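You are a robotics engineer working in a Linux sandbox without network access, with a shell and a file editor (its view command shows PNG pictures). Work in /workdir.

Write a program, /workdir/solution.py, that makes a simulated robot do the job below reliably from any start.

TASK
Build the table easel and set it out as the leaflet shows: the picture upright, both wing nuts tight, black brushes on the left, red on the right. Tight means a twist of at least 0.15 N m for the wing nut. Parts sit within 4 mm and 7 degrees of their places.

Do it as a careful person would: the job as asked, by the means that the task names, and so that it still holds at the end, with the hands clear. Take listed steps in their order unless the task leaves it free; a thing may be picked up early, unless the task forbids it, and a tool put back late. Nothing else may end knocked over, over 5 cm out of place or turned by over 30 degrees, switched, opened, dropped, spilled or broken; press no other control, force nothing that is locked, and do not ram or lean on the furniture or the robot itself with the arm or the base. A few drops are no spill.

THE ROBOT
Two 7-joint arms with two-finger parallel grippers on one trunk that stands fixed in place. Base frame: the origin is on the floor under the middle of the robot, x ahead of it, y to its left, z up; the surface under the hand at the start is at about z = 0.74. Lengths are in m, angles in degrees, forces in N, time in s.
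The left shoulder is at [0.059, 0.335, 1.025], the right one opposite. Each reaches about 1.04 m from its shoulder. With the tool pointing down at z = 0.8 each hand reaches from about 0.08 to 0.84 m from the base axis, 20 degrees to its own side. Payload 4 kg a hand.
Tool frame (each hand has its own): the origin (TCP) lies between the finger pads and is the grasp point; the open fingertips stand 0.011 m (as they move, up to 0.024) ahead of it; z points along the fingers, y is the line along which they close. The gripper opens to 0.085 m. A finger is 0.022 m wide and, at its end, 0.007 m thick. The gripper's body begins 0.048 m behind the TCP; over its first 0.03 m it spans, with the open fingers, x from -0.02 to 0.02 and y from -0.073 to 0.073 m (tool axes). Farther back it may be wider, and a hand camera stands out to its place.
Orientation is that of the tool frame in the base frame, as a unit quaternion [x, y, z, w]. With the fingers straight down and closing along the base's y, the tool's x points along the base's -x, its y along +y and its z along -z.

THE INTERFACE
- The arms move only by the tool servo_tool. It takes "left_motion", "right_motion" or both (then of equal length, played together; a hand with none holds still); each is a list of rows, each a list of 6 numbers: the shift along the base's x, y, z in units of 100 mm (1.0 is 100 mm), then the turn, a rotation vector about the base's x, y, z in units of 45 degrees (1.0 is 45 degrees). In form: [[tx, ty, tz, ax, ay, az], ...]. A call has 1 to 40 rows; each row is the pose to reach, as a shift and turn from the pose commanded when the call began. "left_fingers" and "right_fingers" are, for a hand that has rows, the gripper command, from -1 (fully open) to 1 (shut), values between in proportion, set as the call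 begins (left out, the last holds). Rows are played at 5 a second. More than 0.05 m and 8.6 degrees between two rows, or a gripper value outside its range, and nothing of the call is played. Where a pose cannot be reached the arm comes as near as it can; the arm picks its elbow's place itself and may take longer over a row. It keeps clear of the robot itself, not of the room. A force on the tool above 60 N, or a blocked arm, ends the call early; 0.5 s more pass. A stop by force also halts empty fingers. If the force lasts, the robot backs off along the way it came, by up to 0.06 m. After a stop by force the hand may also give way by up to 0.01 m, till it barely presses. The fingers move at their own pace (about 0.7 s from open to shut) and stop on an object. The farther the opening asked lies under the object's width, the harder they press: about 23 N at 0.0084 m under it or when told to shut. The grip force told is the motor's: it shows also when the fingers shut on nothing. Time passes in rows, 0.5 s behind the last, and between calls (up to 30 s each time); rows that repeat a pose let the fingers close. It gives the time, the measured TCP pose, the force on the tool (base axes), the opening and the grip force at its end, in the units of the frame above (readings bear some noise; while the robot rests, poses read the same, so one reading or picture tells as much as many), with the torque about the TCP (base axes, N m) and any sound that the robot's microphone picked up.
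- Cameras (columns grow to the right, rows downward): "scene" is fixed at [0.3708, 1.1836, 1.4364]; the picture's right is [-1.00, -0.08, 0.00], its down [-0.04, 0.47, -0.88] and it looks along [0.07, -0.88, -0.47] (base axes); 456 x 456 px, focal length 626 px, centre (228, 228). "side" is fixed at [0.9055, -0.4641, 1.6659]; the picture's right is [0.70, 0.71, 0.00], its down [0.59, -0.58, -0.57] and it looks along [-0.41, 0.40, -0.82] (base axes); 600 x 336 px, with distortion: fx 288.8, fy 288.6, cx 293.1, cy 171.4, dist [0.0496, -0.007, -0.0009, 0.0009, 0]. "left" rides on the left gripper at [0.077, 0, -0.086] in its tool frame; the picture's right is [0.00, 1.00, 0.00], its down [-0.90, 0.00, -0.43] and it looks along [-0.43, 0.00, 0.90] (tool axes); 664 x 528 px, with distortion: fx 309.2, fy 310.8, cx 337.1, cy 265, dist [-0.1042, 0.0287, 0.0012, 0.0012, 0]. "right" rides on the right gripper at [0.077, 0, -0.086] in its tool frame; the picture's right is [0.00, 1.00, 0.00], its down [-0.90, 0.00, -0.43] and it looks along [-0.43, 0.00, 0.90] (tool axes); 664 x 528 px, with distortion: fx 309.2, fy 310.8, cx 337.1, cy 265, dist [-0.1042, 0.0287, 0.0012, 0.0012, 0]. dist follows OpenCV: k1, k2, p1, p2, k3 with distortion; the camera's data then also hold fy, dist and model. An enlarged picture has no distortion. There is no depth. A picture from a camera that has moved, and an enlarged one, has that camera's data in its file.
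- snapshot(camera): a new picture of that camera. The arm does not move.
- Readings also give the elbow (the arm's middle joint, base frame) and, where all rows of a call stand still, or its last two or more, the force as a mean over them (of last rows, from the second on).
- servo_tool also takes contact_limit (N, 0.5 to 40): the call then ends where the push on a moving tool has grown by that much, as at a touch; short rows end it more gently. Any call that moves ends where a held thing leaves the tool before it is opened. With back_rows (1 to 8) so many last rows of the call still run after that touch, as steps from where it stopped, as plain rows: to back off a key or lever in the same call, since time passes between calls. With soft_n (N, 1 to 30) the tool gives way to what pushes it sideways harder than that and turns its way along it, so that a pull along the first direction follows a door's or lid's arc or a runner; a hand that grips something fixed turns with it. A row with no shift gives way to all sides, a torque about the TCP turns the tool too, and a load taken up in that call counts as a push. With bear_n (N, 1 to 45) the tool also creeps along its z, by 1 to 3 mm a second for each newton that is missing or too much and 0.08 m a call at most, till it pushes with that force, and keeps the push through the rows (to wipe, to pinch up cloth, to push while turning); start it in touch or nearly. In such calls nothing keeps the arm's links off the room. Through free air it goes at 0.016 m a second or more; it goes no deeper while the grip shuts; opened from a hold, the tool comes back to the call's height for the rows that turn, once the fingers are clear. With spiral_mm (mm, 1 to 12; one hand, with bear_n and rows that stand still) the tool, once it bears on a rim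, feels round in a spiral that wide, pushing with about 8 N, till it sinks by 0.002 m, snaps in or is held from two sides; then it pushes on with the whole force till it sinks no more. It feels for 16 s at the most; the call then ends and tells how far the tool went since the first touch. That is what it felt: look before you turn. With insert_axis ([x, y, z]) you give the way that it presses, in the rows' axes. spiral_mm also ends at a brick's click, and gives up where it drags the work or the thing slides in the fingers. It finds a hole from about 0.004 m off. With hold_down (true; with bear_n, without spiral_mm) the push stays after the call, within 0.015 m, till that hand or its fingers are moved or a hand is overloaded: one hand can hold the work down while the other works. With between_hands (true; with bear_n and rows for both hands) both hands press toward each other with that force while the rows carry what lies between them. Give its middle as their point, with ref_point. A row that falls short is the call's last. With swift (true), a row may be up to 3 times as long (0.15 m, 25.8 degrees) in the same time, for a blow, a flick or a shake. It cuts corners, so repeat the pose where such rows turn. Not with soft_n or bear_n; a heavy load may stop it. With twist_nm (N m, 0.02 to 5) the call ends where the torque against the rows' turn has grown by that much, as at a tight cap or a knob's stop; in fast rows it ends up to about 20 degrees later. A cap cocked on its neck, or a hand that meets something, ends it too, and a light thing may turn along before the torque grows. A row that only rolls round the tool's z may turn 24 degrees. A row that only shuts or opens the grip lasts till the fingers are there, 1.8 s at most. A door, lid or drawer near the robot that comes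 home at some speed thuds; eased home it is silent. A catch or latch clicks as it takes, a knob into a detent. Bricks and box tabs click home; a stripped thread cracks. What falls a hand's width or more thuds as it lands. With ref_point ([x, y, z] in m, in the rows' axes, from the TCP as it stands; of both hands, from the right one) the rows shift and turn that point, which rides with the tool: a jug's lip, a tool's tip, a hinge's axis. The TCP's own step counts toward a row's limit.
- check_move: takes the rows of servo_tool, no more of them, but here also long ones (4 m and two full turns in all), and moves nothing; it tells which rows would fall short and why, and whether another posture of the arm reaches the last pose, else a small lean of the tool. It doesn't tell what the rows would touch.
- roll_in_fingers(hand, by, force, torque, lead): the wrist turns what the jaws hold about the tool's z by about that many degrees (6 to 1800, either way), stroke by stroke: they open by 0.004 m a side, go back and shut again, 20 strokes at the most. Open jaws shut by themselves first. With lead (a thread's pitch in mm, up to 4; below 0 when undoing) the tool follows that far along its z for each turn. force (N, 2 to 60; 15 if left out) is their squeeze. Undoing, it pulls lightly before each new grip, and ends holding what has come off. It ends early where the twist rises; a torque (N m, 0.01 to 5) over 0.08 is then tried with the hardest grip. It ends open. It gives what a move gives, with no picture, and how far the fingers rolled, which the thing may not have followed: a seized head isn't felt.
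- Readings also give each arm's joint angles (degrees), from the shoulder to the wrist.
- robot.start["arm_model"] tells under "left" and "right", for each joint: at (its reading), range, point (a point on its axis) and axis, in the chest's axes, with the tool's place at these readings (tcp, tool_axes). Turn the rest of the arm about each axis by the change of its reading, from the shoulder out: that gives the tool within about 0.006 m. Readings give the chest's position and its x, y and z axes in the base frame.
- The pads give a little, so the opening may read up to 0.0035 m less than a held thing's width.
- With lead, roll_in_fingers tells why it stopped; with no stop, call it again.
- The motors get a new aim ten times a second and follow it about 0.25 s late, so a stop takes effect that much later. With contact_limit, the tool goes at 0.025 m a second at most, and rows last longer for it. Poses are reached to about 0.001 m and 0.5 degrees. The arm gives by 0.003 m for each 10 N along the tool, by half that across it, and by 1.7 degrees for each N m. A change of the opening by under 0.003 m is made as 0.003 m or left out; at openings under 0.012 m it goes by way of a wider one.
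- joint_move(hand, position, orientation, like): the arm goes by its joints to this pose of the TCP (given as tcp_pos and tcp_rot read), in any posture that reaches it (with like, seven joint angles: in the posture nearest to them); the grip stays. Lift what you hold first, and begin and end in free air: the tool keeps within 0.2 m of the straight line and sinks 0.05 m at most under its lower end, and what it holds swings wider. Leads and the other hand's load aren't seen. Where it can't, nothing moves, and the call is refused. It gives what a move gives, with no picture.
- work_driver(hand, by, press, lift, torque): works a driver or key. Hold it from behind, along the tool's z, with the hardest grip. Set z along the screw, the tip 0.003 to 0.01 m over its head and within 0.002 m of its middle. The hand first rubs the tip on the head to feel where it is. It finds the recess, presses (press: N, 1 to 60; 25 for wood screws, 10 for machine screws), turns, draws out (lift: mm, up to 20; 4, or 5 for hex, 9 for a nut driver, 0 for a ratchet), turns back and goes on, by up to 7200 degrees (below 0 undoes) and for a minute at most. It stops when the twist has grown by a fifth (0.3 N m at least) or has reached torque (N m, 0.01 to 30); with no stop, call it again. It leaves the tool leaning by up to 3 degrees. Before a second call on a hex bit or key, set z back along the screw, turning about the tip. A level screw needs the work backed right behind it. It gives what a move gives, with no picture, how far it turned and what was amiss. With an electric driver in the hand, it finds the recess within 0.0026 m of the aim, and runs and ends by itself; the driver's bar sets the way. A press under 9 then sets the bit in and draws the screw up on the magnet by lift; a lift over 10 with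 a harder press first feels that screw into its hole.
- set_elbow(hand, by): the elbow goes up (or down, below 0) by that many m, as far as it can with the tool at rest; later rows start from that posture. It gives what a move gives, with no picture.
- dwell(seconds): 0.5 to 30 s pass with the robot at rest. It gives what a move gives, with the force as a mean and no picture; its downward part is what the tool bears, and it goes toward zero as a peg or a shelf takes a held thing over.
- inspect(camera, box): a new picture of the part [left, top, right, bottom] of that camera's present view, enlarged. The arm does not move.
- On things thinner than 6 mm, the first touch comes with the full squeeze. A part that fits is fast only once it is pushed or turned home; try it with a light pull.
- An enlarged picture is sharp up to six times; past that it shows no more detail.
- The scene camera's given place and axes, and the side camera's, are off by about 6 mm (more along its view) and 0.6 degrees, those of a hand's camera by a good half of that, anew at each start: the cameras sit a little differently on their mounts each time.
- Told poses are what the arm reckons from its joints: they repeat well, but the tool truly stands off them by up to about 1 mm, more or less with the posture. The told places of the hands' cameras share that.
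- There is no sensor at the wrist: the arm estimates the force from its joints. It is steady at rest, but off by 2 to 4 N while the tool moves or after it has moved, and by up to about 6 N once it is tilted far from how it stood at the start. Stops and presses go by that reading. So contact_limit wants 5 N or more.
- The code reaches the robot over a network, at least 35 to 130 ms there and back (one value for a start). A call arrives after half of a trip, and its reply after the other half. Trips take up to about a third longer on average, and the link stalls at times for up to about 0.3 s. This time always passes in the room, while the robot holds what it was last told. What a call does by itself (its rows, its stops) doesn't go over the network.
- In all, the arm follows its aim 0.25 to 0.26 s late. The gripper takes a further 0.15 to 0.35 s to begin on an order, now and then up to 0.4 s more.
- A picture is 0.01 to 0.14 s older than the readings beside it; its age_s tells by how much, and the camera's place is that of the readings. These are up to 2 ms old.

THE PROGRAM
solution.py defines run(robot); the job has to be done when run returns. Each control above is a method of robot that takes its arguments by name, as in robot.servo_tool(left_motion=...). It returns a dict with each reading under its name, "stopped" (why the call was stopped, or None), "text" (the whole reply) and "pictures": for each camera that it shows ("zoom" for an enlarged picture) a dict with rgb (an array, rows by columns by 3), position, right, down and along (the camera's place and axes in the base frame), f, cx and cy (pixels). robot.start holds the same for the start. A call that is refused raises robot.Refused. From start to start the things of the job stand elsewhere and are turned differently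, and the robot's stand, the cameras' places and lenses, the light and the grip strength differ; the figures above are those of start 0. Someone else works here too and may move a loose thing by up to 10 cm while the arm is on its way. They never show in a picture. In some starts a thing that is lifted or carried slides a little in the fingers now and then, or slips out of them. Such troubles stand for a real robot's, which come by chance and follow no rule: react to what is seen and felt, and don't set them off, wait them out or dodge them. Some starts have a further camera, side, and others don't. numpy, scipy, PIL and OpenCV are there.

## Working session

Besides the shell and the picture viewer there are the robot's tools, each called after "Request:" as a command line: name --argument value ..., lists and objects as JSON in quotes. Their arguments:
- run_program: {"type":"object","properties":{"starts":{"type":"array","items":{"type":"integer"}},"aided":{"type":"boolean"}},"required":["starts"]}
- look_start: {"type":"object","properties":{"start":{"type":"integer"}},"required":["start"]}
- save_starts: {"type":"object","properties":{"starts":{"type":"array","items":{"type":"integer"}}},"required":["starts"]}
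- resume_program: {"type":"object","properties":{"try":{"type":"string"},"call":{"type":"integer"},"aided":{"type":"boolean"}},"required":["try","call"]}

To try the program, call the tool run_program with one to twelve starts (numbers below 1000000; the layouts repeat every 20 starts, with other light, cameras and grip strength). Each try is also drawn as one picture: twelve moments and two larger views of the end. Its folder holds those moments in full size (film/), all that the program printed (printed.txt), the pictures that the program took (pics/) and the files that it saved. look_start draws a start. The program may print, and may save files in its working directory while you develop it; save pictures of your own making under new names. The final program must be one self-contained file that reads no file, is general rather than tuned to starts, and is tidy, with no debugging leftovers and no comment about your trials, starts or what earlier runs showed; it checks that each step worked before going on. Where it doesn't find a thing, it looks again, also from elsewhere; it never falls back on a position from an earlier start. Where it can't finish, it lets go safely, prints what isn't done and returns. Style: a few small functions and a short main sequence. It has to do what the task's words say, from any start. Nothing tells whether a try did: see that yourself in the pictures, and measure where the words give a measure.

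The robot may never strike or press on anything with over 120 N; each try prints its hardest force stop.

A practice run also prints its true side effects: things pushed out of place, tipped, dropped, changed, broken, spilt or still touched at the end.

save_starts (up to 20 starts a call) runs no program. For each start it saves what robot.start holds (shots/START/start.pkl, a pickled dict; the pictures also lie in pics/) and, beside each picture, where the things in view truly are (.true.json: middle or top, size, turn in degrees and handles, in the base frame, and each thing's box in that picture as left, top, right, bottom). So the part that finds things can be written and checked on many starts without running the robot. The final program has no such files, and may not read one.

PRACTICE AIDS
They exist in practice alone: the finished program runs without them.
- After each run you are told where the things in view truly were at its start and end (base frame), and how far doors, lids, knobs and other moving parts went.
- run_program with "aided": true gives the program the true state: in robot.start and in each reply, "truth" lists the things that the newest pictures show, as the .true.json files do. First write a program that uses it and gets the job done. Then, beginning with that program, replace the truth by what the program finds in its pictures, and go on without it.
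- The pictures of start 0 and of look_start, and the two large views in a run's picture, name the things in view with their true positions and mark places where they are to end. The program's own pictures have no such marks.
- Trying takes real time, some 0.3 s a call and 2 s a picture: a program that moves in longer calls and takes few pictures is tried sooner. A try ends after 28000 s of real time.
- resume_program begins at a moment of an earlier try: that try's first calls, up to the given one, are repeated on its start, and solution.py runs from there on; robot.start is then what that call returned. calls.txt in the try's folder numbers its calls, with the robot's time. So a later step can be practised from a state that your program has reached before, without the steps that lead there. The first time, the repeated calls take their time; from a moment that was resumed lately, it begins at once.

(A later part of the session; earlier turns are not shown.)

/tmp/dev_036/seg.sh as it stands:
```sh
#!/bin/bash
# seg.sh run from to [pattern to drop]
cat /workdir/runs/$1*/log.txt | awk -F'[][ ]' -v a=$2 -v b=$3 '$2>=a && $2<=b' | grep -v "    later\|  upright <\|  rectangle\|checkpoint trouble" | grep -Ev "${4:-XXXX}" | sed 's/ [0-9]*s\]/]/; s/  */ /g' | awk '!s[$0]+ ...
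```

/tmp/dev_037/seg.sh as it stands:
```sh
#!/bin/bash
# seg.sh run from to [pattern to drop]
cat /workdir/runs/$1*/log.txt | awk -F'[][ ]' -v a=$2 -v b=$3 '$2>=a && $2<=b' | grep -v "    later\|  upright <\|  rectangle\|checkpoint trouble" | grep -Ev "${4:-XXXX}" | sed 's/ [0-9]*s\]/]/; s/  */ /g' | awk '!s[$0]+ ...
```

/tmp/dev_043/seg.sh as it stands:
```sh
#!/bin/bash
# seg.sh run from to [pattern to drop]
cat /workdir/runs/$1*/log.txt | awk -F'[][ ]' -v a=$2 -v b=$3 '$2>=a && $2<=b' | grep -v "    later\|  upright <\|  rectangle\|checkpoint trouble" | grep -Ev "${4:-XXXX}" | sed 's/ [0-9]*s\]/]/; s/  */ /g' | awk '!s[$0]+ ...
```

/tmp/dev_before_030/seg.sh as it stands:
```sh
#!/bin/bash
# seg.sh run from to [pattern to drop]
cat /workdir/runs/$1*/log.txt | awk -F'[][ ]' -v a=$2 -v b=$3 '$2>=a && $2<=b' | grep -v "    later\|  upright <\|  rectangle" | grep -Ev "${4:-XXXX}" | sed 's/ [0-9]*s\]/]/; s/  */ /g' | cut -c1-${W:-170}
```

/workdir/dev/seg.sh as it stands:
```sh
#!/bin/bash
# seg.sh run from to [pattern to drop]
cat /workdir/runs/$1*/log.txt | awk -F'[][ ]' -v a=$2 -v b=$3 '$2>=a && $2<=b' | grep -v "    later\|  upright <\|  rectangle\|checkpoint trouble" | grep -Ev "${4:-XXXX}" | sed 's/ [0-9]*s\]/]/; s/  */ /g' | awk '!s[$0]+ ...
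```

View /workdir/runs/043_start150/film.png

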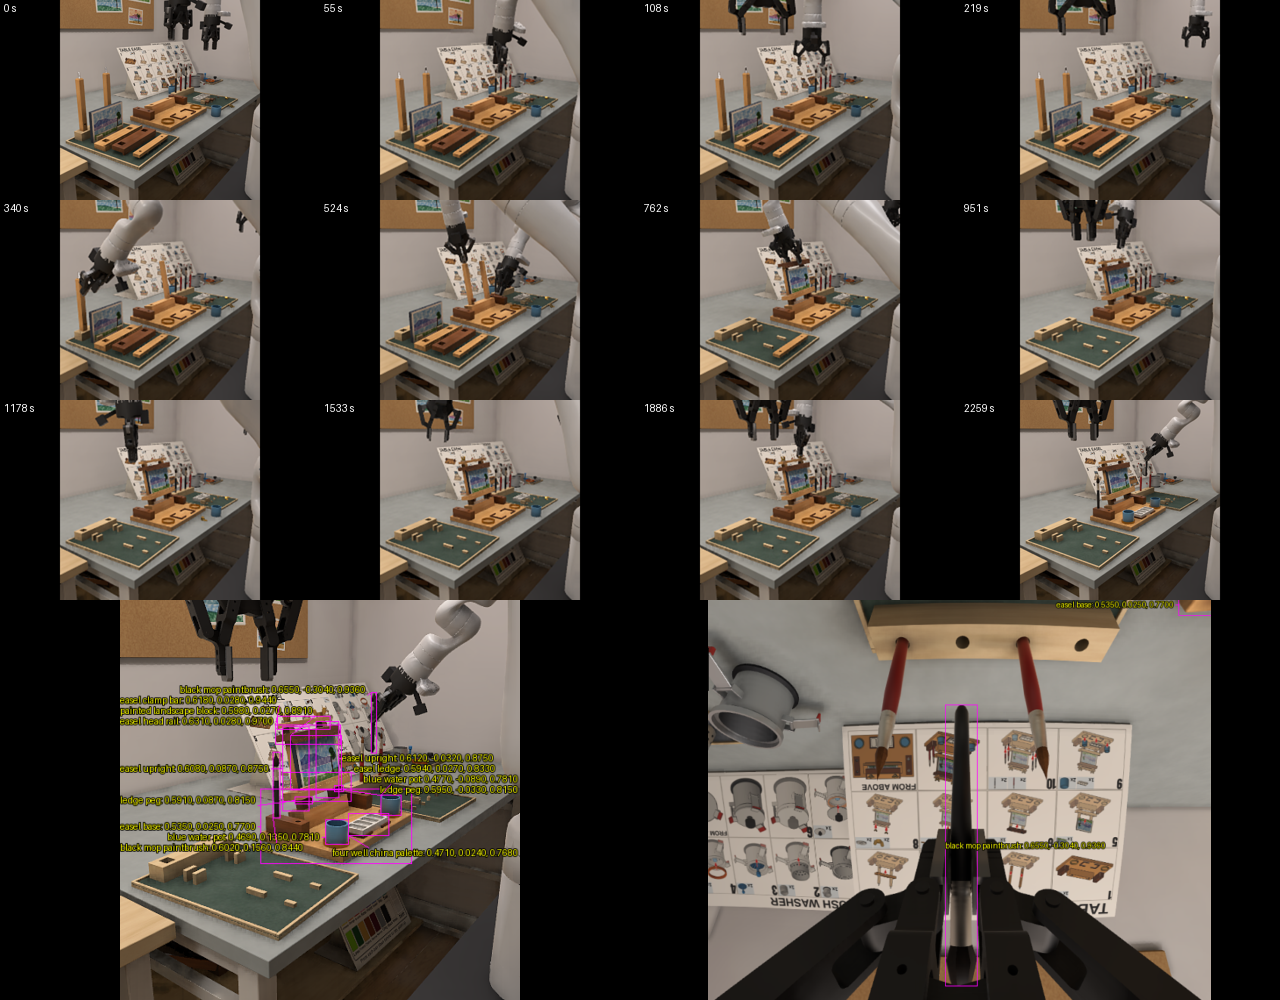

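```bash
cd /workdir; cat dev/e_hand.py
```

```text
# ----------------------------------------------------------------------------------------------
# The hands and what stands around them
# ----------------------------------------------------------------------------------------------
ROOM = 0.018        # the least gap to things on a way through the air
SLIDE = 0.015       # and that much more under a load, which may slide in the fingers
LOOK_LEANS = (10, 25, -10, 40)      # how the wrist may lean toward the shoulder for a look, the best first


class Trouble(Exception):
    """A step did not work."""


class Lost(Trouble):
    """A part is not where it was thought to be."""

    def __init__(self, part):
        super().__init__(f'the {part.kind} is not where it was')
        self.part = part


class Missing(Trouble):
    """A part is not to be had."""


class Cramped(Trouble):
    """An arm finds no clear way."""


class Part:
    def __init__(self, kind, pose):
        self.kind, self.pose, self.shape = kind, pose, SHAPES[kind]
        self.seat = None        # once it is built in, its place in the base's frame
        self.fast = False       # whether it has been checked there
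        self.lay = pose         # where it was last at rest
        self.colour = None
        self.failed = []        # grips that did not work on it

    @property
    def middle(self):
        corners = corners_of(self.shape.boxes)
        return carry(self.pose, (corners.min(axis=0) + corners.max(axis=0)) / 2)

    @property
    def boxes(self):
        return self.pose @ self.shape.boxes


class Bench:
    """All that is known of the table."""

    def __init__(self, robot):
        self.parts, self.lost = [], []
        self.finds = []                     # the kinds and places of what searches have turned up
        self.strays = np.zeros((0, 6))      # points in the scans, with their colours, that no part accounts for
        self.gaps = np.zeros(0)             # how near to each of them a part has been
        self.clutter = NO_BOXES
        self.table = Shape().solid((0, -1000, 640), (1300, 1000, 740)).boxes
        self.hands = {side: Hand(robot, side, self) for side in SIDES}

    def add(self, part):
        self.parts.append(part)
        self.note(self.strays, self.gaps)

    def all(self, kind):
        return [part for part in self.parts if part.kind == kind]

    @property
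    def base(self):
        return self.all('base')[0]

    def seated(self, seat):
        return next((part for part in self.parts if np.array_equal(part.seat, seat)), None)

    @property
    def built(self):
        """The base, the uprights on it, and then the other parts that are in their seats."""
        seated = [part for part in self.parts if part.seat is not None]
        return [self.base] + sorted(seated, key=lambda part: part.kind != 'upright')

    def screens(self, *but):
        """The boxes of the parts that are at rest, which may hide things from a camera."""
        but += tuple(hand.load for hand in self.hands.values())
        return np.concatenate([NO_BOXES] + [part.boxes for part in self.parts if part not in but])

    def things(self, *but):
        return np.concatenate([self.screens(*but), self.table, self.clutter])

    def obstacles(self, hand):
        return np.concatenate([self.things(), hand.other.boxes()])

    def floor(self, points, *but):
        """The height of whatever would bear a thing laid down at each of the points."""
        heights = np.full(len(points), TABLE)
        for box in self.screens(*but):
            top = box[2, 3] + np.abs(box[2, :3]).max()
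            if top < TABLE + 0.065:
                heights[(distance_to([box], np.c_[points[:, :2], np.full(len(points), box[2, 3])]) < MM) & (heights < top)] = top
        return heights

    def distances(self, points):
        """How far each point lies from the nearest part, the trays' bare floors aside."""
        return distance_to([box for part in self.parts for box in part.boxes[part.kind in PACKED:]], points[:, :3])

    def note(self, points, gaps=np.inf):
        """Keeps the points that no part accounts for, and makes columns to keep clear of where they crowd."""
        gaps = np.minimum(gaps, self.distances(points))
        self.strays, self.gaps, points = points[gaps > 0.005], gaps[gaps > 0.005], points[gaps > 0.025]
        if self.parts:
            points = points[distance_to([self.base.boxes[0] @ np.diag([1, 1, 30, 1])], points[:, :3]) > 0.01]
        voxels, counts = np.unique(np.floor((points[:, :3] - TABLE * Z) / 0.015), axis=0, return_counts=True)
        heights = {(x, y): z for x, y, z in voxels[counts > 30] if z > 0}
        self.clutter = np.array([at(15 * x + 7.5, 15 * y + 7.5, TABLE / MM) @ np.diag([0.0075, 0.0075, 0.015 * (z + 1), 1])
                                 for (x, y), z in heights.items()]).reshape(-1, 4, 4)

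    def tops(self, *but):
        """Points on the things that are tall enough to be in a forearm's way."""
        corners = corners_of(self.things(*but))
        return np.unique(np.round(corners[corners[:, 2] > TABLE + 0.15] / 0.03), axis=0) * 0.03


class Hand:
    """One arm with its gripper and camera. pose is where the tool is meant to be, felt where it reads."""

    def __init__(self, robot, side, bench):
        self.robot, self.side, self.bench = robot, side, bench
        self.chain = Chain(robot.start, side)
        self.mount, self.bias = np.zeros(6), np.eye(4)
        self.lens = View(robot.start['pictures'][side], self.mount)
        self.load = None                        # the part in the fingers
        self.hold = self.taken = None           # its pose in the tool's frame: now, and as it was taken
        self.width = 0.0                        # the opening as it was taken
        self.blind = False                      # whether it has turned in the fingers, so that its pose is unknown
        self.misses = 0                         # how often the hand has failed to put it in
        self.bearable = BEARABLE
        self.read(robot.start)
        self.pose = self.felt

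    @property
    def other(self):
        return self.bench.hands['left' if self.side == 'right' else 'right']

    @property
    def felt(self):
        return self.told @ self.bias

    def boxes(self):
        """The gripper in the base frame."""
        return self.felt @ gripper_boxes(round(self.opening, 3))

    def read(self, reply):
        self.told = shift(*reply[self.side + '_tcp_pos'])
        self.told[:3, :3] = Rotation.from_quat(reply[self.side + '_tcp_rot']).as_matrix()
        self.joints = np.array(reply[self.side + '_joint angles'], float)
        self.force = np.array(reply[self.side + '_ft_force'], float)
        self.torque = np.array(reply[self.side + '_ft_torque'], float)
        self.opening = reply[self.side + '_opening']
        if self.load:
            self.load.pose = self.felt @ self.hold
            if self.opening < self.width - 3.5 * MM or 'left the tool' in (reply['stopped'] or ''):
                self.feel_for_load()

    def feel_for_load(self):
        """Finds out whether the load has slipped out of the fingers or has only turned in them."""
        part, self.load = self.load, None
        self.read(self.robot.dwell(seconds=1.5))
        self.pose = self.felt
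        if self.opening < 1.2 * MM:
            raise Lost(part)
        self.catch(part, self.hold, self.width * (not self.blind))

    def has_rolled(self, part, width):
        """Tells whether the part is a nut that has rolled from between its wing tips onto its barrel."""
        return part.kind == 'nut' and width > 30 * MM and abs(self.opening - 13.7 * MM) < MM

    def catch(self, part, hold, width):
        """Keeps a part that was pinched at that width and has turned in the fingers, and calls for a new plan."""
        if self.has_rolled(part, width):
            self.pick_up(part, hold @ rz(np.degrees(np.arctan2(hold[1, 1], hold[1, 0]))), blind=False)
        else:
            self.pick_up(part, hold, blind=True)
        raise Trouble(f'the {part.kind} has turned in the fingers')

    def pick_up(self, part, hold, blind):
        self.load, self.hold, self.taken, self.width, self.blind, self.misses = part, hold, hold, self.opening, blind, 0

    @property
    def grip(self):
        """The grip that the hand has on its load."""
        return types.SimpleNamespace(pose=inv(self.hold), width=self.width, open=self.width + 9 * MM, blind=self.blind)

    def let_go(self):
        self.load = None
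        self.fingers(self.width + 9 * MM)

    def back_off(self, distance):
        """Draws the fingers back along themselves."""
        start = self.felt if apart(self.pose, self.felt)[0] > 3 * MM else self.pose
        clear = start @ shift(z=-0.015)
        self.follow(line(start, clear, 0.005) + line(clear, start @ shift(z=-distance), 0.015))
        self.pose = self.felt

    def follow(self, poses, **options):
        """Plays one row for each pose. Gives the reason if it was stopped."""
        for first in range(0, len(poses), 40):
            some = poses[first:first + 40]
            rows = [[*(place_of(pose) - place_of(self.pose)) * 10, *turn_of(pose @ inv(self.pose)) / 45] for pose in some]
            try:
                reply = self.robot.servo_tool(**{self.side + '_motion': np.round(rows, 6).tolist()}, **options)
            except self.robot.Refused as refusal:
                raise Trouble(str(refusal)) from refusal
            self.read(reply)
            astray = reply['stopped'] or 'bear_n' in options or 'soft_n' in options
            self.pose = self.felt if astray else some[-1]
            if reply['stopped']:
                return reply['stopped']
        return None

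    def go(self, *poses, step=0.025, **options):
        return self.follow(path_through([self.pose, *poses], step)[1:] + [poses[-1]], **options)

    def aim(self, pose):
        """Goes to a pose nearby, and then makes up for what the arm is off by."""
        for _ in range(3):
            self.go(pose, step=0.004)
            if apart(self.felt, pose)[0] < 0.6 * MM:
                break
            self.settle()

    def creep(self, pose, way, step, limit):
        """Goes along the way to the pose, unless it is held up twice on end by limit N. Gives the way that is left."""
        left, stalls = (place_of(pose) - place_of(self.felt)) @ way, 0
        for _ in range(12):
            stop = self.go(moved(pose, -max(left - 1.5 * MM, 0) * way), pose, step=step, contact_limit=limit)
            before, left = left, (place_of(pose) - place_of(self.felt)) @ way
            stalls = stalls + 1 if left > before - 1.2 * MM else 0
            trace('  creep', left * 1000, stop and 'stop', self.force)
            if not stop or left < 1.2 * MM or stalls > 1:
                break
        return left

    def fingers(self, opening):
        command = float(np.clip(1 - 2 * opening / FULL_OPENING, -1, 1))
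        self.follow([self.pose], **{self.side + '_fingers': command})

    def look(self, points=None):
        """A new picture from this hand's camera, enlarged about the points if they fill little of it."""
        box = None
        if points is not None:
            self.lens.told = self.felt @ CAMERA
            pixels = self.lens.project(points)
            middle, half = (pixels.max(axis=0) + pixels.min(axis=0)) / 2, np.ptp(pixels, axis=0) / 2 + 12
            half = np.array(self.lens.size) / 2 * max(0.2, *(2 * half / self.lens.size))
            if half[0] < 0.4 * self.lens.size[0]:
                middle = np.clip(middle, half, self.lens.size - half)
                box = [int(value) for value in (*middle - half, *middle + half)]
        if box:
            picture = self.robot.inspect(camera=self.side, box=box)['pictures']['zoom']
        else:
            picture = self.robot.snapshot(camera=self.side)['pictures'][self.side]
        view = View(picture, self.mount)
        self.bias = inv(self.told) @ view.told @ inv(CAMERA)
        self.settle()
        view.screens = np.concatenate([self.boxes()[:11], self.other.boxes()])
        if self.load:
            self.load.pose = self.felt @ self.hold
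        return view

    def look_past_load(self, points=None):
        """Like look, for fitting other things than the load."""
        view = self.look(points)
        if self.load:
            view.screens = np.concatenate([view.screens, self.load.boxes])
        return view

    def settle(self):
        """With the tool in free air, brings the pose that it is meant to have nearer to the one that it has."""
        distance, angle = apart(self.pose, self.felt)
        self.pose = self.felt if distance > 2 * MM or angle > 0.8 else line(self.pose, self.felt, distance / 3.5 + 1e-9)[0]

    def travel(self, goal, then=(), short=False):
        """Takes the tool to the goal by a clear way, in a posture that lets it go on through the poses in then.

        With short it stays in free air, before the last straight piece."""
        for ahead in (None, 0.42, 0.55):
            if ahead:
                self.rise_to(ahead, 0.25 * SIDES[self.side], 1.12)
            route = self.best_route(goal, then)
            if route:
                return self.drive(*route[:2], route[2][:1] if short else route[2])
        raise Cramped('there is no clear way for the arm')

    def drive(self, leave, posture, arrive):
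        """Servoes through some poses, swings to the posture if there is one, and servoes through the others."""
        if posture is None:
            stop = self.follow(leave + arrive + arrive[-1:])
        else:
            stop = self.follow(leave) or self.swing(posture) or self.go(arrive[0]) or self.follow(arrive[1:] + arrive[-1:])
        if stop or apart(self.felt, arrive[-1])[0] > max(6 * MM, self.gap_finder()(self.felt) * 2):
            self.pose = self.felt
            trace('short', arrive[-1], self.felt, self.joints, posture)
            raise Trouble(stop or 'the arm fell short')
        self.settle()

    def best_route(self, goal, then=()):
        """The first route that is about as good as can be, else the best of them, else None."""
        self.mind_surroundings()
        wanted = self.chain.postures_for([goal, *then], self.joints)
        if not wanted:
            raise Trouble('the arm cannot reach there')
        best = np.inf, None
        for cost, route in itertools.islice(self.routes(goal, then, wanted), 60):
            best = min(best, (cost, route), key=lambda option: option[0])
            if best[0] < wanted[0][0] + 0.6:
                break
        return best[1]

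    def routes(self, goal, then, wanted):
        """Clear routes to the goal with their costs, the shortest first."""
        chain, gap = self.chain, self.gap_finder(SLIDE)
        limit = max(self.bearable, chain.strain(self.joints[None])[0] + 1)
        onward = path_through([goal, *then], 0.1, 20)
        outs = [(out, *chain.track(self.joints, line(self.pose, out, 0.03), limit)) for out in self.ways_out(self.pose)]
        pairs = itertools.product([out[:2] for out in outs if np.isfinite(out[2][0])], self.ways_out(goal))
        for (out, start), back in sorted(pairs, key=lambda pair: length_of([self.pose, pair[0][0], pair[1], goal])):
            leave = [] if out is self.pose else line(self.pose, out, 0.02) + [out]
            arrive = [back] if back is goal else [back] + line(back, goal, 0.02)
            if all(gap(pose) > ROOM for pose in line(out, back, 0.015, 4)):
                end, strain = chain.track(start, line(out, back, 0.04) + arrive, limit)
                cost = 0.02 * strain[0] + chain.track(end, onward)[1][0]
                yield cost, (leave + line(out, back, 0.04), None, arrive)
            for cost, posture in wanted:
                end, strain = chain.track(posture, line(goal, back, 0.03))
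                postures = np.linspace(start[0], end[0], int(np.abs(end - start).max() / 2) + 2)
                worst = max(strain[0], *chain.strain(postures))
                if worst < limit and all(gap(pose) > ROOM for pose in chain.forward(postures)[0]):
                    yield cost + 0.02 * strain[0] + 0.3, (leave, end[0], arrive)

    def mind_surroundings(self):
        self.chain.avoid = np.concatenate([self.other.chain.column, self.other.chain.limbs(self.other.joints)[0]])
        self.chain.tops = self.bench.tops()

    def gap_finder(self, slid=0.0):
        """A function that tells how near to things the gripper and its load, if it slid down, come with the tool at a pose."""
        gripper, obstacles = gripper_boxes(round(self.opening, 3)), self.bench.obstacles(self)
        load = self.hold @ self.load.shape.boxes if self.load else NO_BOXES
        return lambda pose: clearance(np.concatenate([pose @ gripper, pose @ load, moved(pose, -slid * Z) @ load]),
                                      obstacles, ROOM + MM)

    def ways_out(self, pose):
        """Poses in free air that the tool gets to in a straight line without coming nearer to anything."""
        gap, air = self.gap_finder(), self.gap_finder(SLIDE)
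        least, found = min(gap(pose) - 1.5 * MM, 0.011), [pose] * bool(air(pose) > ROOM)
        for way in unit([Z, Z - X, Z - 0.2 * X, Z - pose[:3, 2], -pose[:3, 2], Z + 0.3 * Y, Z - 0.3 * Y]):
            for step in range(1, 27):
                out = moved(pose, 0.01 * step * way)
                if gap(out) < least:
                    break
                if step in (4, 8, 15, 26) and air(out) > ROOM and all(apart(out, other)[0] > 0.035 for other in found):
                    found.append(out)
        return found

    def swing(self, posture):
        """Moves the joints straight to the posture, a piece at a time."""
        for step in np.linspace(self.joints, posture, int(np.abs(posture - self.joints).max() / 50) + 2)[1:]:
            pose = self.chain.forward(step)[0][0]
            try:
                reply = self.robot.joint_move(hand=self.side, position=place_of(pose).tolist(), like=step.tolist(),
                                              orientation=Rotation.from_matrix(pose[:3, :3]).as_quat().tolist())
            except self.robot.Refused as refusal:
                trace('refused', refusal, self.joints, step)
                return str(refusal)
            self.read(reply)
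            self.pose = self.felt
            if reply['stopped']:
                return reply['stopped']
        return None

    def travel_to_easiest(self, goals, flaw=lambda goal: 0):
        """Goes to one of the goals; the earlier ones in the list are the better."""
        self.mind_surroundings()
        gap = self.gap_finder(SLIDE)
        goals = [goal for goal in goals if gap(goal) > ROOM]
        costs = [self.chain.effort([goal], self.joints) + 0.03 * rank + 3 * flaw(goal) for rank, goal in enumerate(goals)]
        for rank in np.argsort(costs)[:min(5, np.isfinite(costs).sum())]:
            route = self.best_route(goals[rank])
            if route:
                return self.drive(*route)
        raise Cramped('there is no room for the hand')

    @property
    def yaw(self):
        return yaw_of(self.pose @ ry(180))

    def lookouts(self, target, distance, yaws, leans, bearings):
        """Poses that look at the target from that distance. The wrist leans toward the shoulder, or at a bearing to it."""
        axis = unit(np.cross(Z, self.chain.points[1] - target))
        eye = place_of(CAMERA) + distance * unit((-0.26, 0, 0.97))
        return [shift(*target) @ turn(carry(rz(bearing), axis) * lean) @ pointing(yaw, 0) @ shift(*-eye)
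                for bearing in bearings for lean in leans for yaw in yaws]

    def go_and_look(self, target, distance, yaws=None, leans=LOOK_LEANS, points=None, unlike=None):
        """A view of the target from about that distance, unlike another view; if need be from aside or from farther off."""
        yaws = self.yaw + np.array([0, 35, -35, 80, -80, 180]) if yaws is None else yaws
        things, spot = self.bench.screens(), around(shift(*target + 0.015 * Z), 0.012)

        def covered(goal):
            return hidden(place_of(goal @ CAMERA), spot, things).mean()

        low = target[2] < TABLE + 0.028
        for farther, bearings, most in ((0, [0], 0.5 if low else 1), (0.04, [0, 45, -45, 85, -85], 0.5), (0.11, [0, 60, -60], 0.5),
                                        (0, [0], 1), (0.11, [0], 1)):
            goals = [goal for goal in self.lookouts(target, distance + farther, yaws, leans, bearings) if covered(goal) <= most
                     and not (unlike and apart(goal @ CAMERA, unlike.pose)[0] < 0.35 * distance)]
            with contextlib.suppress(Cramped):
                self.travel_to_easiest(goals, covered)
                return self.look_past_load(points)
        raise Cramped('there is no room for a look')

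    def scan(self):
        """Three views, each a small step from the first."""
        camera, views = self.pose @ CAMERA, [self.look()]
        for step in (shift(x=0.04), shift(y=0.04)):
            self.travel(camera @ step @ inv(CAMERA))
            views.append(self.look())
        return views

    def rise_to(self, x, y, z):
        """Goes to that place, pointing down."""
        self.travel_to_easiest([shift(x, y, z) @ pointing(self.yaw + more, 0) for more in (0, 25, -25, 60, -60)])

    def park(self):
        """Takes the hand out of the other's way."""
        place = np.array([0.38, 0.45 * SIDES[self.side], 1.1])
        if np.linalg.norm(place_of(self.pose) - place) > 0.03:
            self.rise_to(*place)
```

```bash
cd /workdir; bash dev/seg.sh 043_start150 1268 1287 creep | cut -c1-260 | head -50; grep -n "joint_move" runs/043_start150/calls.txt | tail -5 | cut -c1-250; grep -c refused runs/04[3]*/log.txt runs/03[678]*/log.txt | grep -v ":0"; cat dev/c_kin.py
```

```text
[1268] feed 3.97 <0.4 0.8 4.0|0.3 -0.1 0.0>
[1269] held brush <0.6 -0.0 0.2|0.1 0.4 -0.2> 0.983
[1270] * servo_tool stopped in row 11 (right hand): TOUCH
[1271] * servo_tool stopped in row 8 (right hand): TOUCH
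[1272] * servo_tool stopped in row 8 (right hand): TOUCH
[1272] feed 0.807 <0.2 0.5 0.8|0.2 -0.1 -0.1>
[1275] group base 17 inf <0.0 -0.0 0.2|-0.1 0.0 0.1> 0.838
[1275] group upright 12 inf <-0.0 0.1 -0.0|0.1 -0.0 -0.1> 0.845
[1275] seated brush <-0.4 0.6 0.9|-0.4 -0.8 -0.0> 0.983
[1275] === checkpoint done brush
[1275] plan brush 2.42 6 right <-9.3 0.0 108.4|0.0 138.0 0.0> <0.0 0.0 0.0|0.0 0.0 30.0>
[1278] group brush 1 inf <-1.1 0.8 -0.4|-0.0 0.0 -0.0> 1
[1283] gripped 11.6 10.4 [ 1.3 -0.4 0.6]
[1285] held brush <0.1 0.0 -0.2|-0.2 -0.4 0.2> 1
[1286] refused it found no way there; nothing moved [ 21.2 22.9 22.6 114.1 111.1 -6.5 62.7] [ 20.35 28.62 -19.41 90.22 85.08 29.03 98.01]
[1286] short <541.2 148.6 1173.3|-38.6 133.9 14.1> <645.9 -303.7 959.5|0.2 138.0 -0.1> [ 21.2 22.9 22.6 114.1 111.1 -6.5 62.7] [ 19.5 34.33 -61.42 66.33 59.06 64.57 133.3
[1286] TROUBLE brush it found no way there; nothing moved
[1287] held brush <0.2 0.0 -0.2|-0.2 -0.4 0.2> 1
[1287] plan brush 0.966 3 right <-9.1 0.0 108.1|-0.1 138.4 -0.4> <0.0 0.0 0.0|0.0 0.0 30.0>
[1287] refused it found no way there; nothing moved [ 21.2 22.9 22.6 114.1 111.1 -6.5 62.7] [ 20.35 28.63 -19.43 90.2 85.08 29.05 98.02]
[1287] short <541.2 148.6 1173.3|-38.6 133.9 14.1> <645.9 -304.1 959.5|0.3 138.0 -0.2> [ 21.2 22.9 22.6 114.1 111.1 -6.5 62.7] [ 19.5 34.35 -61.45 66.29 59.06 64.6 133.34
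[1287] TROUBLE brush it found no way there; nothing moved
901:901 1535.9 s joint_move
905:905 1541.5 s joint_move
906:906 1543.9 s joint_move
1219:1219 2004.7 s joint_move
1220:1220 2006.8 s joint_move
runs/043_start143/log.txt:1
runs/043_start150/log.txt:51
runs/036_start84/log.txt:1
runs/037_start118/log.txt:1
runs/038_start138/log.txt:2
# ----------------------------------------------------------------------------------------------
# The arm's joints
# ----------------------------------------------------------------------------------------------
WRIST = 0.3095      # how far the wrist lies behind the TCP
JOINT_STIFFNESS = np.array([900, 600, 600, 600, 500, 500, 500])     # N m a radian
BEARABLE = 12.0     # the most strain that a way is planned with
EASY_RANGE = np.array([(-125, -60, -135, 2, -175, -10, -175), (125, 126, 135, 145, 175, 117, 175)])


class Chain:
    """Kinematics of one arm, worked for many postures at once."""

    def __init__(self, start, side):
        model = start['arm_model'][side]
        chest = shift(*start['chest position'])
        chest[:3, :3] = np.array(start['chest axes']).T
        self.at = np.array(model['at'])
        self.low, self.high = np.array(model['range']).T
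        self.low, self.high = np.maximum(self.low, EASY_RANGE[0]), np.minimum(self.high, EASY_RANGE[1])
        self.points = carry(chest, model['point'])
        self.axes = unit(np.array(model['axis']) @ chest[:3, :3].T)
        self.twists = np.zeros((7, 4, 4))
        self.twists[:, :3, :3] = np.cross(np.eye(3), self.axes[:, None])
        self.twists[:, :3, 3] = np.cross(self.points, self.axes)
        self.tool = chest @ shift(*model['tcp'])
        self.tool[:3, :3] = Rotation.from_matrix(chest[:3, :3] @ np.array(model['tool_axes']).T).as_matrix()
        self.column = self.points[1] - np.outer((0, 0.08, 0.16), Z)
        self.avoid = self.column * (1, -1, 1)       # points along the other arm
        self.tops = np.zeros((0, 3))                # the tops of tall things
        spread = np.random.default_rng(0).uniform(-1, 1, (48, 7))
        self.seeds = (0, 30, 0, 80, 0, 60, 0) + spread * (70, 20, 90, 25, 130, 25, 170)

    def forward(self, postures):
        """The tool's poses, and the joints' places and axes."""
        angles = np.radians(np.atleast_2d(postures) - self.at).T[:, :, None, None]
        twists = self.twists[:, None]
        steps = np.eye(4) + np.sin(angles) * twists + (1 - np.cos(angles)) * (twists @ twists)
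        poses = np.stack(list(itertools.accumulate(steps, np.matmul)), 1)
        places, axes = ((poses[..., :3, :3] @ values[..., None])[..., 0] for values in (self.points, self.axes))
        return poses[:, -1] @ self.tool, places + poses[..., :3, 3], axes

    def solve(self, goal, postures, rounds=14):
        """Each posture moved as little as need be to bring the tool to the goal, and whether that worked."""
        postures = np.array(postures, float)
        for _ in range(rounds):
            poses, places, axes = self.forward(postures)
            twist = Rotation.from_matrix(goal[:3, :3] @ poses[:, :3, :3].transpose(0, 2, 1)).as_rotvec()
            error = np.c_[goal[:3, 3] - poses[:, :3, 3], 0.3 * twist]
            if np.abs(error).max() < 0.1 * MM:
                break
            jacobian = np.concatenate([np.cross(axes, poses[:, None, :3, 3] - places), 0.3 * axes], 2)
            square = jacobian.transpose(0, 2, 1) @ jacobian + 1e-4 * np.eye(6)
            step = np.degrees(jacobian @ np.linalg.solve(square, error[..., None]))[..., 0]
            postures += step / np.maximum(1, np.abs(step).max(axis=1, keepdims=True) / 35)
        return postures, np.linalg.norm(error, axis=1) < 1 * MM

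    def give(self, posture, force):
        """How far a force on the tool pushes it aside, as the joints yield."""
        pose, places, axes = (values[0] for values in self.forward(posture))
        levers = np.cross(axes, place_of(pose) - places)
        return (levers @ force / JOINT_STIFFNESS) @ levers

    def limbs(self, postures):
        """Points along the arm from the shoulder to the gripper; the sixth is the elbow."""
        places = self.forward(postures)[1][:, [1, 3, 5, 6]]
        steps = [np.linspace(places[:, k], places[:, k + 1], count, endpoint=False) for k, count in enumerate((5, 4, 2))]
        return np.concatenate(steps + [places[None, :, 3]]).transpose(1, 0, 2)

    def strain(self, postures):
        """A cost for postures: joints near their ends, an elbow low or swung inward, the other arm or things near."""
        room = np.minimum(postures - self.low, self.high - postures)
        limbs = self.limbs(postures)
        inward = (self.points[0, 1] - limbs[:, 5, 1]) * np.sign(self.points[0, 1])
        gap, over = (np.linalg.norm(some[:, :, None] - others, axis=3).min(axis=(1, 2), initial=1)
                     for some, others in ((limbs, self.avoid), (limbs[:, 5:10], self.tops)))
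        excess = np.c_[2 - room / 12, (6 - room) / 1.2, (1.3 - limbs[:, 5, 2]) / 0.14, (inward - 0.1) / 0.12,
                       (0.19 - gap) / 0.04, (0.135 - gap) / 0.003, (0.12 - over) / 0.014, (13 - np.abs(postures[:, 1])) / 6]
        return (np.maximum(0, excess) ** 2).sum(axis=1)

    def track(self, postures, poses, limit=BEARABLE):
        """Where postures end up as the tool is servoed through the poses, and the most strain on the way."""
        postures = np.array(postures, float, ndmin=2)
        worst = np.zeros(len(postures))
        for pose in poses:
            going = np.isfinite(worst)
            if going.any():
                postures[going], reached = self.solve(pose, postures[going])
                strain = np.maximum(worst[going], self.strain(postures[going]))
                worst[going] = np.where(reached & (strain < limit), strain, np.inf)
        return postures, worst

    def may_reach(self, poses):
        """A quick test: is the wrist neither too near to the shoulder nor too far from it?"""
        distances = np.linalg.norm(np.array([carry(pose, -WRIST * Z) for pose in poses]) - self.points[1], axis=1)
        return 0.25 < distances.min() and distances.max() < 0.735

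    def postures_for(self, poses, near):
        """Unlike postures at the first pose from which the tool can go through the others, each with its cost."""
        first = wrap(self.solve(poses[0], np.vstack([near, self.seeds]), rounds=22)[0])
        costs = self.track(first, path_through(poses, 0.1, 20))[1] + np.abs(first - near) @ (3, 3, 2, 2, 1, 1, 1) / 500
        found = []
        while np.isfinite(costs.min()) and len(found) < 3:
            found.append((costs.min(), first[costs.argmin()]))
            costs[np.abs(first - found[-1][1]).max(axis=1) < 50] = np.inf
        return found

    def effort(self, poses, near):
        """The cost of going through the poses in the best posture."""
        found = self.may_reach(poses) and self.postures_for(poses, near)
        return found[0][0] if found else np.inf
```

```bash
cd /workdir; bash dev/seg.sh 043_start140 355 790 'creep\|held\|peck' | cut -c1-200 | head -110
```

```text
[356] peck 0
[357] creep 0.614 None [-0.2 -2.2 -2.2]
[357] feed 138 <0.5 -0.3 137.7|-0.1 0.1 0.2>
[358] held ledge <-0.5 0.0 0.2|-0.1 0.1 -0.2> 0.927
[359] creep 0.284 None [ 0. -1.5 -1.6]
[359] feed 93.1 <-0.6 -0.2 93.2|-0.1 0.2 0.1>
[360] held ledge <-0.5 0.0 0.2|-0.1 0.2 -0.2> 0.831
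[361] creep -0.687 None [ 1.1 -1.9 -2. ]
[361] feed 46.8 <0.5 0.2 46.9|-0.1 0.1 0.1>
[362] held ledge <-0.3 0.1 0.1|-0.1 0.2 -0.2> 0.922
[363] creep 0.0831 None [-0.4 -1.7 0.4]
[363] feed 4.08 <0.1 0.2 4.2|-0.1 0.1 0.1>
[364] held ledge <-0.4 0.0 0.2|-0.1 0.2 -0.2> 0.864
[365] creep 2.44 None [ 0. -1.3 3.4]
[365] feed -0.56 <0.0 0.1 -0.0|-0.4 0.1 0.1>
[368] group base 6 inf <0.1 0.3 0.1|-0.1 -0.0 -0.2> 0.552
[368] group base 6 inf <0.0 0.0 0.0|-0.0 -0.0 -0.0> 0.547
[368] seated ledge <0.3 -1.0 -0.2|0.7 2.4 1.3> 0.875
[368] === checkpoint done ledge
[368] plan picture 0.405 1 left <0.0 -10.0 109.3|127.3 127.3 -0.0> <-0.1 0.0 0.9|0.0 -9.0 0.0>
[371] group picture 1 inf <-0.7 0.5 0.4|-0.1 -0.0 -0.0> 0.963
[373] creep -0.738 None [-0.3 -1.6 -1.8]
[374] gripped 12.1 12 [-0.5 -1.4 -1.8]
[376] held picture <0.2 0.0 -6.2|0.0 -7.7 -0.0> 0.86
[376] SLID
[378] held picture <-0.2 -0.1 -0.2|-0.0 0.0 0.0> 0.884
[379] group base 6 inf <-0.5 -0.2 -0.1|0.1 -0.1 -0.1> 0.586
[379] group base 6 inf <-0.0 0.0 -0.0|0.0 -0.0 -0.0> 0.587
[380] === checkpoint hover picture
[382] aside [-30.07 -32.53 -14.38]
[384] held picture <-0.1 0.1 0.0|0.0 0.2 -0.1> 0.767
[385] group base 6 inf <-0.1 0.2 0.5|0.1 -0.0 -0.0> 0.695
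[385] group base 6 inf <0.0 0.0 0.1|0.0 -0.0 0.0> 0.706
[385] group base 6 0.085 <0.2 0.0 0.1|-0.0 -0.0 -0.0> 0.53
[387] lined <0.3 0.2 0.6|0.0 0.1 -0.2>
[388] peck 0
[389] * servo_tool stopped in row 14 (left hand): TOUCH
[389] creep 10.8 stop [-0.6 -2.5 -0.9]
[390] * servo_tool stopped in row 8 (left hand): TOUCH
[390] creep 10.9 stop [-1. -2.3 0.3]
[391] * servo_tool stopped in row 6 (left hand): TOUCH
[391] creep 11.1 stop [ 0.6 -2. -0.8]
[391] feed 12.1 <-0.1 0.0 12.1|-0.0 -0.0 -0.1>
[392] held picture <0.1 -0.1 -0.2|-0.1 0.1 0.3> 0.86
[395] peck 1
[396] * servo_tool stopped in row 10 (left hand): TOUCH
[396] creep 11.4 stop [-1.8 -2.4 -0.2]
[397] * servo_tool stopped in row 10 (left hand): TOUCH
[397] creep 11.1 stop [ 0.2 -2.4 -1.1]
[398] * servo_tool stopped in row 8 (left hand): TOUCH
[398] creep 11.4 stop [-0.7 -1.8 -0.6]
[398] feed 12.4 <0.1 -0.3 12.4|0.2 0.2 0.0>
[399] held picture <0.0 0.2 0.2|0.1 0.2 -0.0> 0.86
[403] peck 2
[404] * servo_tool stopped in row 11 (left hand): TOUCH
[404] creep 10.6 stop [ 0.4 -0.7 -1.2]
[405] * servo_tool stopped in row 6 (left hand): TOUCH
[405] creep 10.7 stop [ 0.7 -2.9 -1.4]
[406] * servo_tool stopped in row 9 (left hand): TOUCH
[406] creep 11 stop [ 2.7 -1.3 -2.2]
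[406] feed 12 <-0.0 -0.3 12.0|0.2 -0.1 0.0>
[407] held picture <-0.1 0.1 -0.1|0.0 0.2 0.1> 0.744
[410] aside [-30.05 -32.53 -14.41]
[412] held picture <-0.1 0.2 0.1|0.0 0.2 0.0> 0.744
[413] group base 6 inf <-0.2 -0.0 0.2|0.2 -0.1 -0.0> 0.726
[413] group base 6 0.085 <0.1 0.1 0.0|0.0 -0.0 -0.1> 0.623
[415] lined <-0.4 0.1 -0.1|-0.0 -0.2 -0.3>
[416] peck 3
[417] * servo_tool stopped in row 15 (left hand): TOUCH
[417] creep 10.9 stop [ 1.2 -0.5 -0.5]
[418] * servo_tool stopped in row 8 (left hand): TOUCH
[418] creep 10.8 stop [ 1.2 -1.1 0.1]
[419] * servo_tool stopped in row 8 (left hand): TOUCH
[419] creep 10.9 stop [-0.9 -0.3 -0.5]
[419] feed 11.9 <-1.0 0.0 11.9|0.1 0.1 -0.1>
[420] held picture <0.2 0.2 0.2|0.1 0.2 -0.0> 0.814
[423] peck 4
[424] * servo_tool stopped in row 11 (left hand): TOUCH
[424] creep 10.7 stop [-0.5 -2.5 -0.9]
[425] * servo_tool stopped in row 10 (left hand): TOUCH
[425] creep 10.9 stop [-1.3 -2.9 -0.1]
[426] * servo_tool stopped in row 8 (left hand): TOUCH
[426] creep 10.6 stop [ 0.2 -2.1 -1. ]
[426] feed 11.6 <0.1 -0.0 11.6|-0.1 0.1 -0.0>
[427] held picture <-0.0 0.2 0.1|0.0 0.1 0.0> 0.744
[431] peck 5
[432] * servo_tool stopped in row 12 (left hand): TOUCH
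[432] creep 10.6 stop [-1.9 -1. -0.9]
[433] * servo_tool stopped in row 10 (left hand): TOUCH
[433] creep 10.4 stop [-1.1 -2.7 -0.7]
[434] * servo_tool stopped in row 8 (left hand): TOUCH
[434] creep 10.9 stop [ 0.6 -0.8 1.3]
[434] feed 11.9 <-0.1 -0.3 11.9|0.2 -0.2 0.1>
[435] held picture <0.1 0.2 0.4|0.1 0.1 -0.0> 0.837
[438] aside [-30.05 -32.49 -14.51]
[440] held picture <-0.0 0.2 0.3|0.1 0.2 -0.0> 0.814
[441] group base 6 inf <-0.1 -0.3 0.2|0.2 -0.1 0.1> 0.704
[441] group base 6 0.085 <0.4 0.1 0.2|0.0 -0.0 -0.1> 0.688
[443] lined <0.2 -0.2 0.2|-0.0 -0.0 -0.1>
[445] peck 6
[446] * servo_tool stopped in row 13 (left hand): TOUCH
[446] creep 10.1 stop [-1.4 0.1 -1.3]
[447] * servo_tool stopped in row 8 (left hand): TOUCH
[447] creep 10.5 stop [ 1.8 -1.1 -1.8]
[448] * servo_tool stopped in row 7 (left hand): TOUCH
[448] creep 10.1 stop [-1.3 -2.8 -2. ]
[448] feed 11.1 <-0.1 -0.5 11.1|-0.3 0.0 0.2>
[449] held picture <-0.1 0.0 -0.2|-0.0 0.0 0.2> 0.791
[451] peck 7
[452] * servo_tool stopped in row 11 (left hand): TOUCH
```

```bash
cd /workdir; bash dev/seg.sh 043_start140 452 800 'creep\|peck\|TOUCH\|group\|aside\|lined' | cut -c1-200 | awk 'NR<8 || /plan|TROUBLE|check|SLID|gripped|seated/ || NR>75' | head -70; sed -n 1,12p dev/show.py | cut -c1-220; ls runs/043_start140/pics | awk -F_ '$1>=368 && $1<=400' | tr '\n' ' '; grep -n "picture" dev/d_parts.py dev/g_grips.py
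```

```text
[452] * servo_tool stopped in row 11 (left hand): TOUCH
[452] creep 11.7 stop [ 0.2 -1.4 -0.7]
[453] * servo_tool stopped in row 9 (left hand): TOUCH
[453] creep 11.3 stop [ 0. -1.7 -1. ]
[454] * servo_tool stopped in row 8 (left hand): TOUCH
[454] creep 10.7 stop [-0.2 -1.1 -2. ]
[454] feed 11.7 <1.1 -0.5 11.7|-0.3 0.2 0.1>
[517] * servo_tool stopped in row 13 (left hand): TOUCH
[517] creep 10.4 stop [-2.8 -3.1 -1.3]
[518] * servo_tool stopped in row 8 (left hand): TOUCH
[518] creep 10.4 stop [ 0.4 -2.5 0.4]
[519] * servo_tool stopped in row 8 (left hand): TOUCH
[519] creep 10.6 stop [ 1.9 -4.2 0.4]
[519] feed 11.6 <-0.5 0.4 11.7|0.2 0.0 0.1>
[520] held picture <0.1 0.2 0.1|0.0 0.1 0.1> 0.767
[523] aside [-30.07 -32.51 -14.42]
[525] held picture <0.1 0.3 0.6|0.1 0.2 0.0> 0.837
[526] group base 6 inf <-0.3 -0.2 0.1|0.2 0.1 0.3> 0.719
[526] group base 6 0.085 <0.4 0.2 0.2|0.0 -0.0 -0.3> 0.705
[528] lined <0.2 0.4 -0.3|0.0 0.0 -0.0>
[531] peck 15
[532] * servo_tool stopped in row 15 (left hand): TOUCH
[532] creep 9.52 stop [ 0.5 -1. -0.8]
[533] * servo_tool stopped in row 8 (left hand): TOUCH
[533] creep 9.62 stop [ 1.1 -3.4 2. ]
[534] * servo_tool stopped in row 9 (left hand): TOUCH
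[534] creep 9.92 stop [-0.8 -0.3 -1.6]
[534] feed 10.9 <0.3 0.2 11.0|0.2 -0.1 0.2>
[535] held picture <0.1 0.1 -0.0|0.0 0.1 0.2> 0.767
[539] peck 16
[540] * servo_tool stopped in row 12 (left hand): TOUCH
[540] creep 10.6 stop [-1.9 -1.2 0.1]
[541] * servo_tool stopped in row 11 (left hand): TOUCH
[541] creep 10.3 stop [-0.9 -0.6 -0.5]
[542] * servo_tool stopped in row 7 (left hand): TOUCH
[542] creep 10.6 stop [-0.9 -0.6 -1.2]
[542] feed 11.6 <-0.3 0.4 11.7|0.2 -0.2 0.2>
[543] held picture <-0.1 0.2 0.1|0.0 0.1 0.1> 0.767
[545] peck 17
[546] * servo_tool stopped in row 13 (left hand): TOUCH
[546] creep 10.4 stop [-1.8 -2.1 -2.3]
[547] * servo_tool stopped in row 8 (left hand): TOUCH
[547] creep 10.1 stop [-0.2 -1.8 0.7]
[548] * servo_tool stopped in row 11 (left hand): TOUCH
[548] creep 10.1 stop [-0.4 0.4 -0.9]
[548] feed 11.1 <-0.0 -0.1 11.1|0.1 0.1 0.0>
[549] held picture <0.1 0.2 0.0|0.0 0.2 0.1> 0.767
[551] TROUBLE picture the picture did not enter its seat
[553] held picture <0.1 0.2 0.4|0.0 0.1 0.0> 0.767
[553] plan picture 0.426 2 left <-0.2 -11.3 102.6|-123.4 -123.4 -8.2> <-0.1 0.0 0.9|0.0 -9.0 0.0>
[555] held picture <0.1 0.2 0.4|0.1 0.1 -0.0> 0.791
[556] group base 6 inf <-0.6 -0.5 0.1|0.1 0.0 0.3> 0.711
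[557] === checkpoint hover picture
[559] aside [-30.04 -32.48 -14.56]
[561] held picture <0.1 -0.2 0.0|-0.1 0.1 0.3> 0.884
[562] group base 6 inf <0.1 0.0 0.2|0.2 0.1 0.0> 0.727
[562] group base 6 0.085 <0.2 0.0 0.1|0.0 -0.0 -0.0> 0.606
[564] lined <0.2 0.2 -0.0|-0.1 -0.0 -0.2>
[565] peck 0
[566] * servo_tool stopped in row 14 (left hand): TOUCH
[566] creep 10.7 stop [-1. -0.5 -0.9]
[567] * servo_tool stopped in row 10 (left hand): TOUCH
[567] creep 10.7 stop [ 1.6 -1.5 -0.2]
[568] * servo_tool stopped in row 8 (left hand): TOUCH
[568] creep 10.9 stop [ 0.9 -1.5 -0.1]
[568] feed 11.9 <-0.2 0.2 11.9|0.1 -0.1 0.2>
[569] held picture <0.1 -0.0 -0.0|-0.0 -0.1 0.3> 0.837
[573] peck 1
[574] * servo_tool stopped in row 12 (left hand): TOUCH
[574] creep 10.8 stop [-2.2 -0.9 -0.3]
# show.py run cols zoom kind[:i]|all n1 n2 ... : views with the model overlay, cropped about a part
exec(open('/workdir/dev/tools.py').read())
D=load_run(sys.argv[1]); cols=int(sys.argv[2]); size=int(sys.argv[3]); what=sys.argv[4]; ims=[]
for a in sys.argv[5:]:
    plain=a.endswith('p'); n=int(a.rstrip('p'))
    v=view_at(D,n); later=[l for l in D['looks'] if l['n']>n]
    b=bench_at(D,v.state); k=1
    if what!='all':
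        kind,i,half=(what.split(':')+['0','40'])[:3] if what.count(':')<2 else what.split(':')
        p=b.all(kind)[int(i)]; c=v.project(corners_of(p.boxes).mean(0)[None])[0]; r=float(half)*MM*v.focal[0]/np.linalg.norm(corners_of(p.boxes).mean(0)-place_of(v.pose))
        k=size/(2*r)
    else: k=size/v.size[0]
374_right.json 374_right.png 378_zoom.json 378_zoom.png 386_zoom.json 386_zoom.png 388_zoom.json 388_zoom.png 389_left.json 389_left.png 392_left.json 392_left.png 394_zoom.json 394_zoom.png 395_zoom.json 395_zoom.png dev/d_parts.py:130:    'picture': Shape(6).block((-6, -74, 0), (6, 74, 105), foot=True), 'clamp bar': slider_shape(170, 14.2, (-7, 0)),
dev/d_parts.py:139:                  ('picture', at(55, 0, 6)), ('clamp bar', at(-65, 0, 14.4)), ('head rail', at(-128, 0, 13))],
dev/d_parts.py:150:    'picture': [at(), at(-52.5, 0, 6) @ ry(90), at(52.5, 0, 6) @ ry(-90)],
dev/d_parts.py:164:LEANS = {'upright': (20, 20), 'peg': (30, 30), 'ledge': (10, 52), 'picture': (1, 1), 'clamp bar': (10, 52), 'head rail': (20, 50),
dev/d_parts.py:166:FOOTPRINTS = {'base': (200, 300), 'upright': (18, 226), 'peg': (14, 40), 'ledge': (48, 190), 'picture': (105, 148),
dev/g_grips.py:80:    'picture': Handling([Grip(at(z=95) @ rz(yaw) @ at(ahead), tilt, 12, 10, abs(tilt) / 60 + abs(ahead) / 60, 12)
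dev/g_grips.py:110:    pinches = [pinch for pinch in pinches if abs(pinch[1][2]) < 0.5 or part.kind == 'picture']
```

```bash
cd /workdir; bash dev/seg.sh 043_start140 728 800 | grep -v "creep\|TOUCH" | cut -c1-200 | head -50; python3 dev/show.py 043_start140 3 520 all 371 376 378 384 392 392p
```

```text
[728] feed 11.6 <-0.0 -0.1 11.6|0.1 -0.2 -0.2>
[729] held picture <0.2 0.1 0.1|-0.0 -0.1 0.2> 0.814
[731] TROUBLE picture the picture did not enter its seat
[733] held picture <0.2 -0.2 0.3|-0.1 -0.0 0.4> 0.907
[733] plan picture 0.563 2 left <0.2 -11.3 102.5|-122.9 -123.6 -8.2> <-0.1 0.0 0.9|0.0 -9.0 0.0>
[733] plan picture 4.85 8 left <0.2 -11.3 102.5|-122.9 -123.6 -8.2> <723.7 59.8 740.0|-0.0 -0.0 -90.0>
[740] held picture <0.2 0.2 0.3|0.0 -0.1 0.1> 0.791
[744] feed 13.1 <-0.5 -0.9 13.1|0.0 0.2 0.2>
[746] === checkpoint set down picture
[746] plan picture 2.68 5 left <0.0 -22.0 109.3|127.3 127.3 -0.0> <-0.1 0.0 0.9|0.0 -9.0 0.0>
[749] group picture 1 inf <6.6 -0.5 0.6|-0.0 0.2 -0.2> 1
[754] gripped 12.1 12 [ 0. -2. -0.7]
[756] held picture <0.2 0.0 0.8|0.0 0.1 0.0> 0.98
[756] TROUBLE picture there is no room for the hand
[761] held picture <-0.3 -0.0 0.7|-0.0 -0.4 -0.1> 0.725
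[761] plan picture 2.54 3 left <0.0 -22.3 110.5|-127.1 -126.9 -0.6> <-0.1 0.0 0.9|0.0 -9.0 0.0>
[763] held picture <0.7 0.0 3.8|-0.0 -4.6 0.1> 0.961
[763] SLID
[765] held picture <0.4 -0.0 1.4|-0.0 -0.4 0.0> 0.907
[766] group base 6 inf <0.1 0.1 0.2|0.1 0.3 0.1> 0.765
[767] === checkpoint hover picture
[769] aside [-30.67 -32.47 -13.2 ]
[771] held picture <0.3 0.0 1.3|-0.0 -0.4 0.0> 0.941
[772] group base 6 inf <-0.3 -0.3 0.3|0.0 0.4 -0.0> 0.724
[772] group base 6 0.085 <0.2 0.0 0.1|-0.0 -0.0 -0.1> 0.618
[774] lined <-0.1 -0.2 0.1|-0.1 0.1 -0.0>
[775] peck 0
[776] feed 1.18 <-0.4 -0.2 1.3|0.2 0.1 0.4>
[777] held picture <0.3 0.0 1.2|-0.0 -0.3 0.0> 0.98
[778] feed -1.42 <-0.7 0.8 -1.3|0.3 -0.2 -0.1>
[791] group base 7 inf <-0.0 -0.2 0.1|0.0 0.4 0.0> 0.749
[791] seated2 picture <0.0 -0.1 -0.3|0.1 0.3 -0.1> 0.893
[791] === checkpoint done picture
[791] plan clamp bar 1.02 2 left <0.0 4.6 19.5|116.4 -116.4 20.5> <0.0 0.0 0.0|0.0 0.0 0.0>
[794] group clamp bar 1 inf <-0.2 0.7 0.6|0.1 -0.0 0.1> 0.933
[797] gripped 47.9 48 [-0.6 -2.6 -0.7]
[799] held clamp bar <0.4 -0.2 0.8|0.0 -0.3 -0.1> 0.806
```

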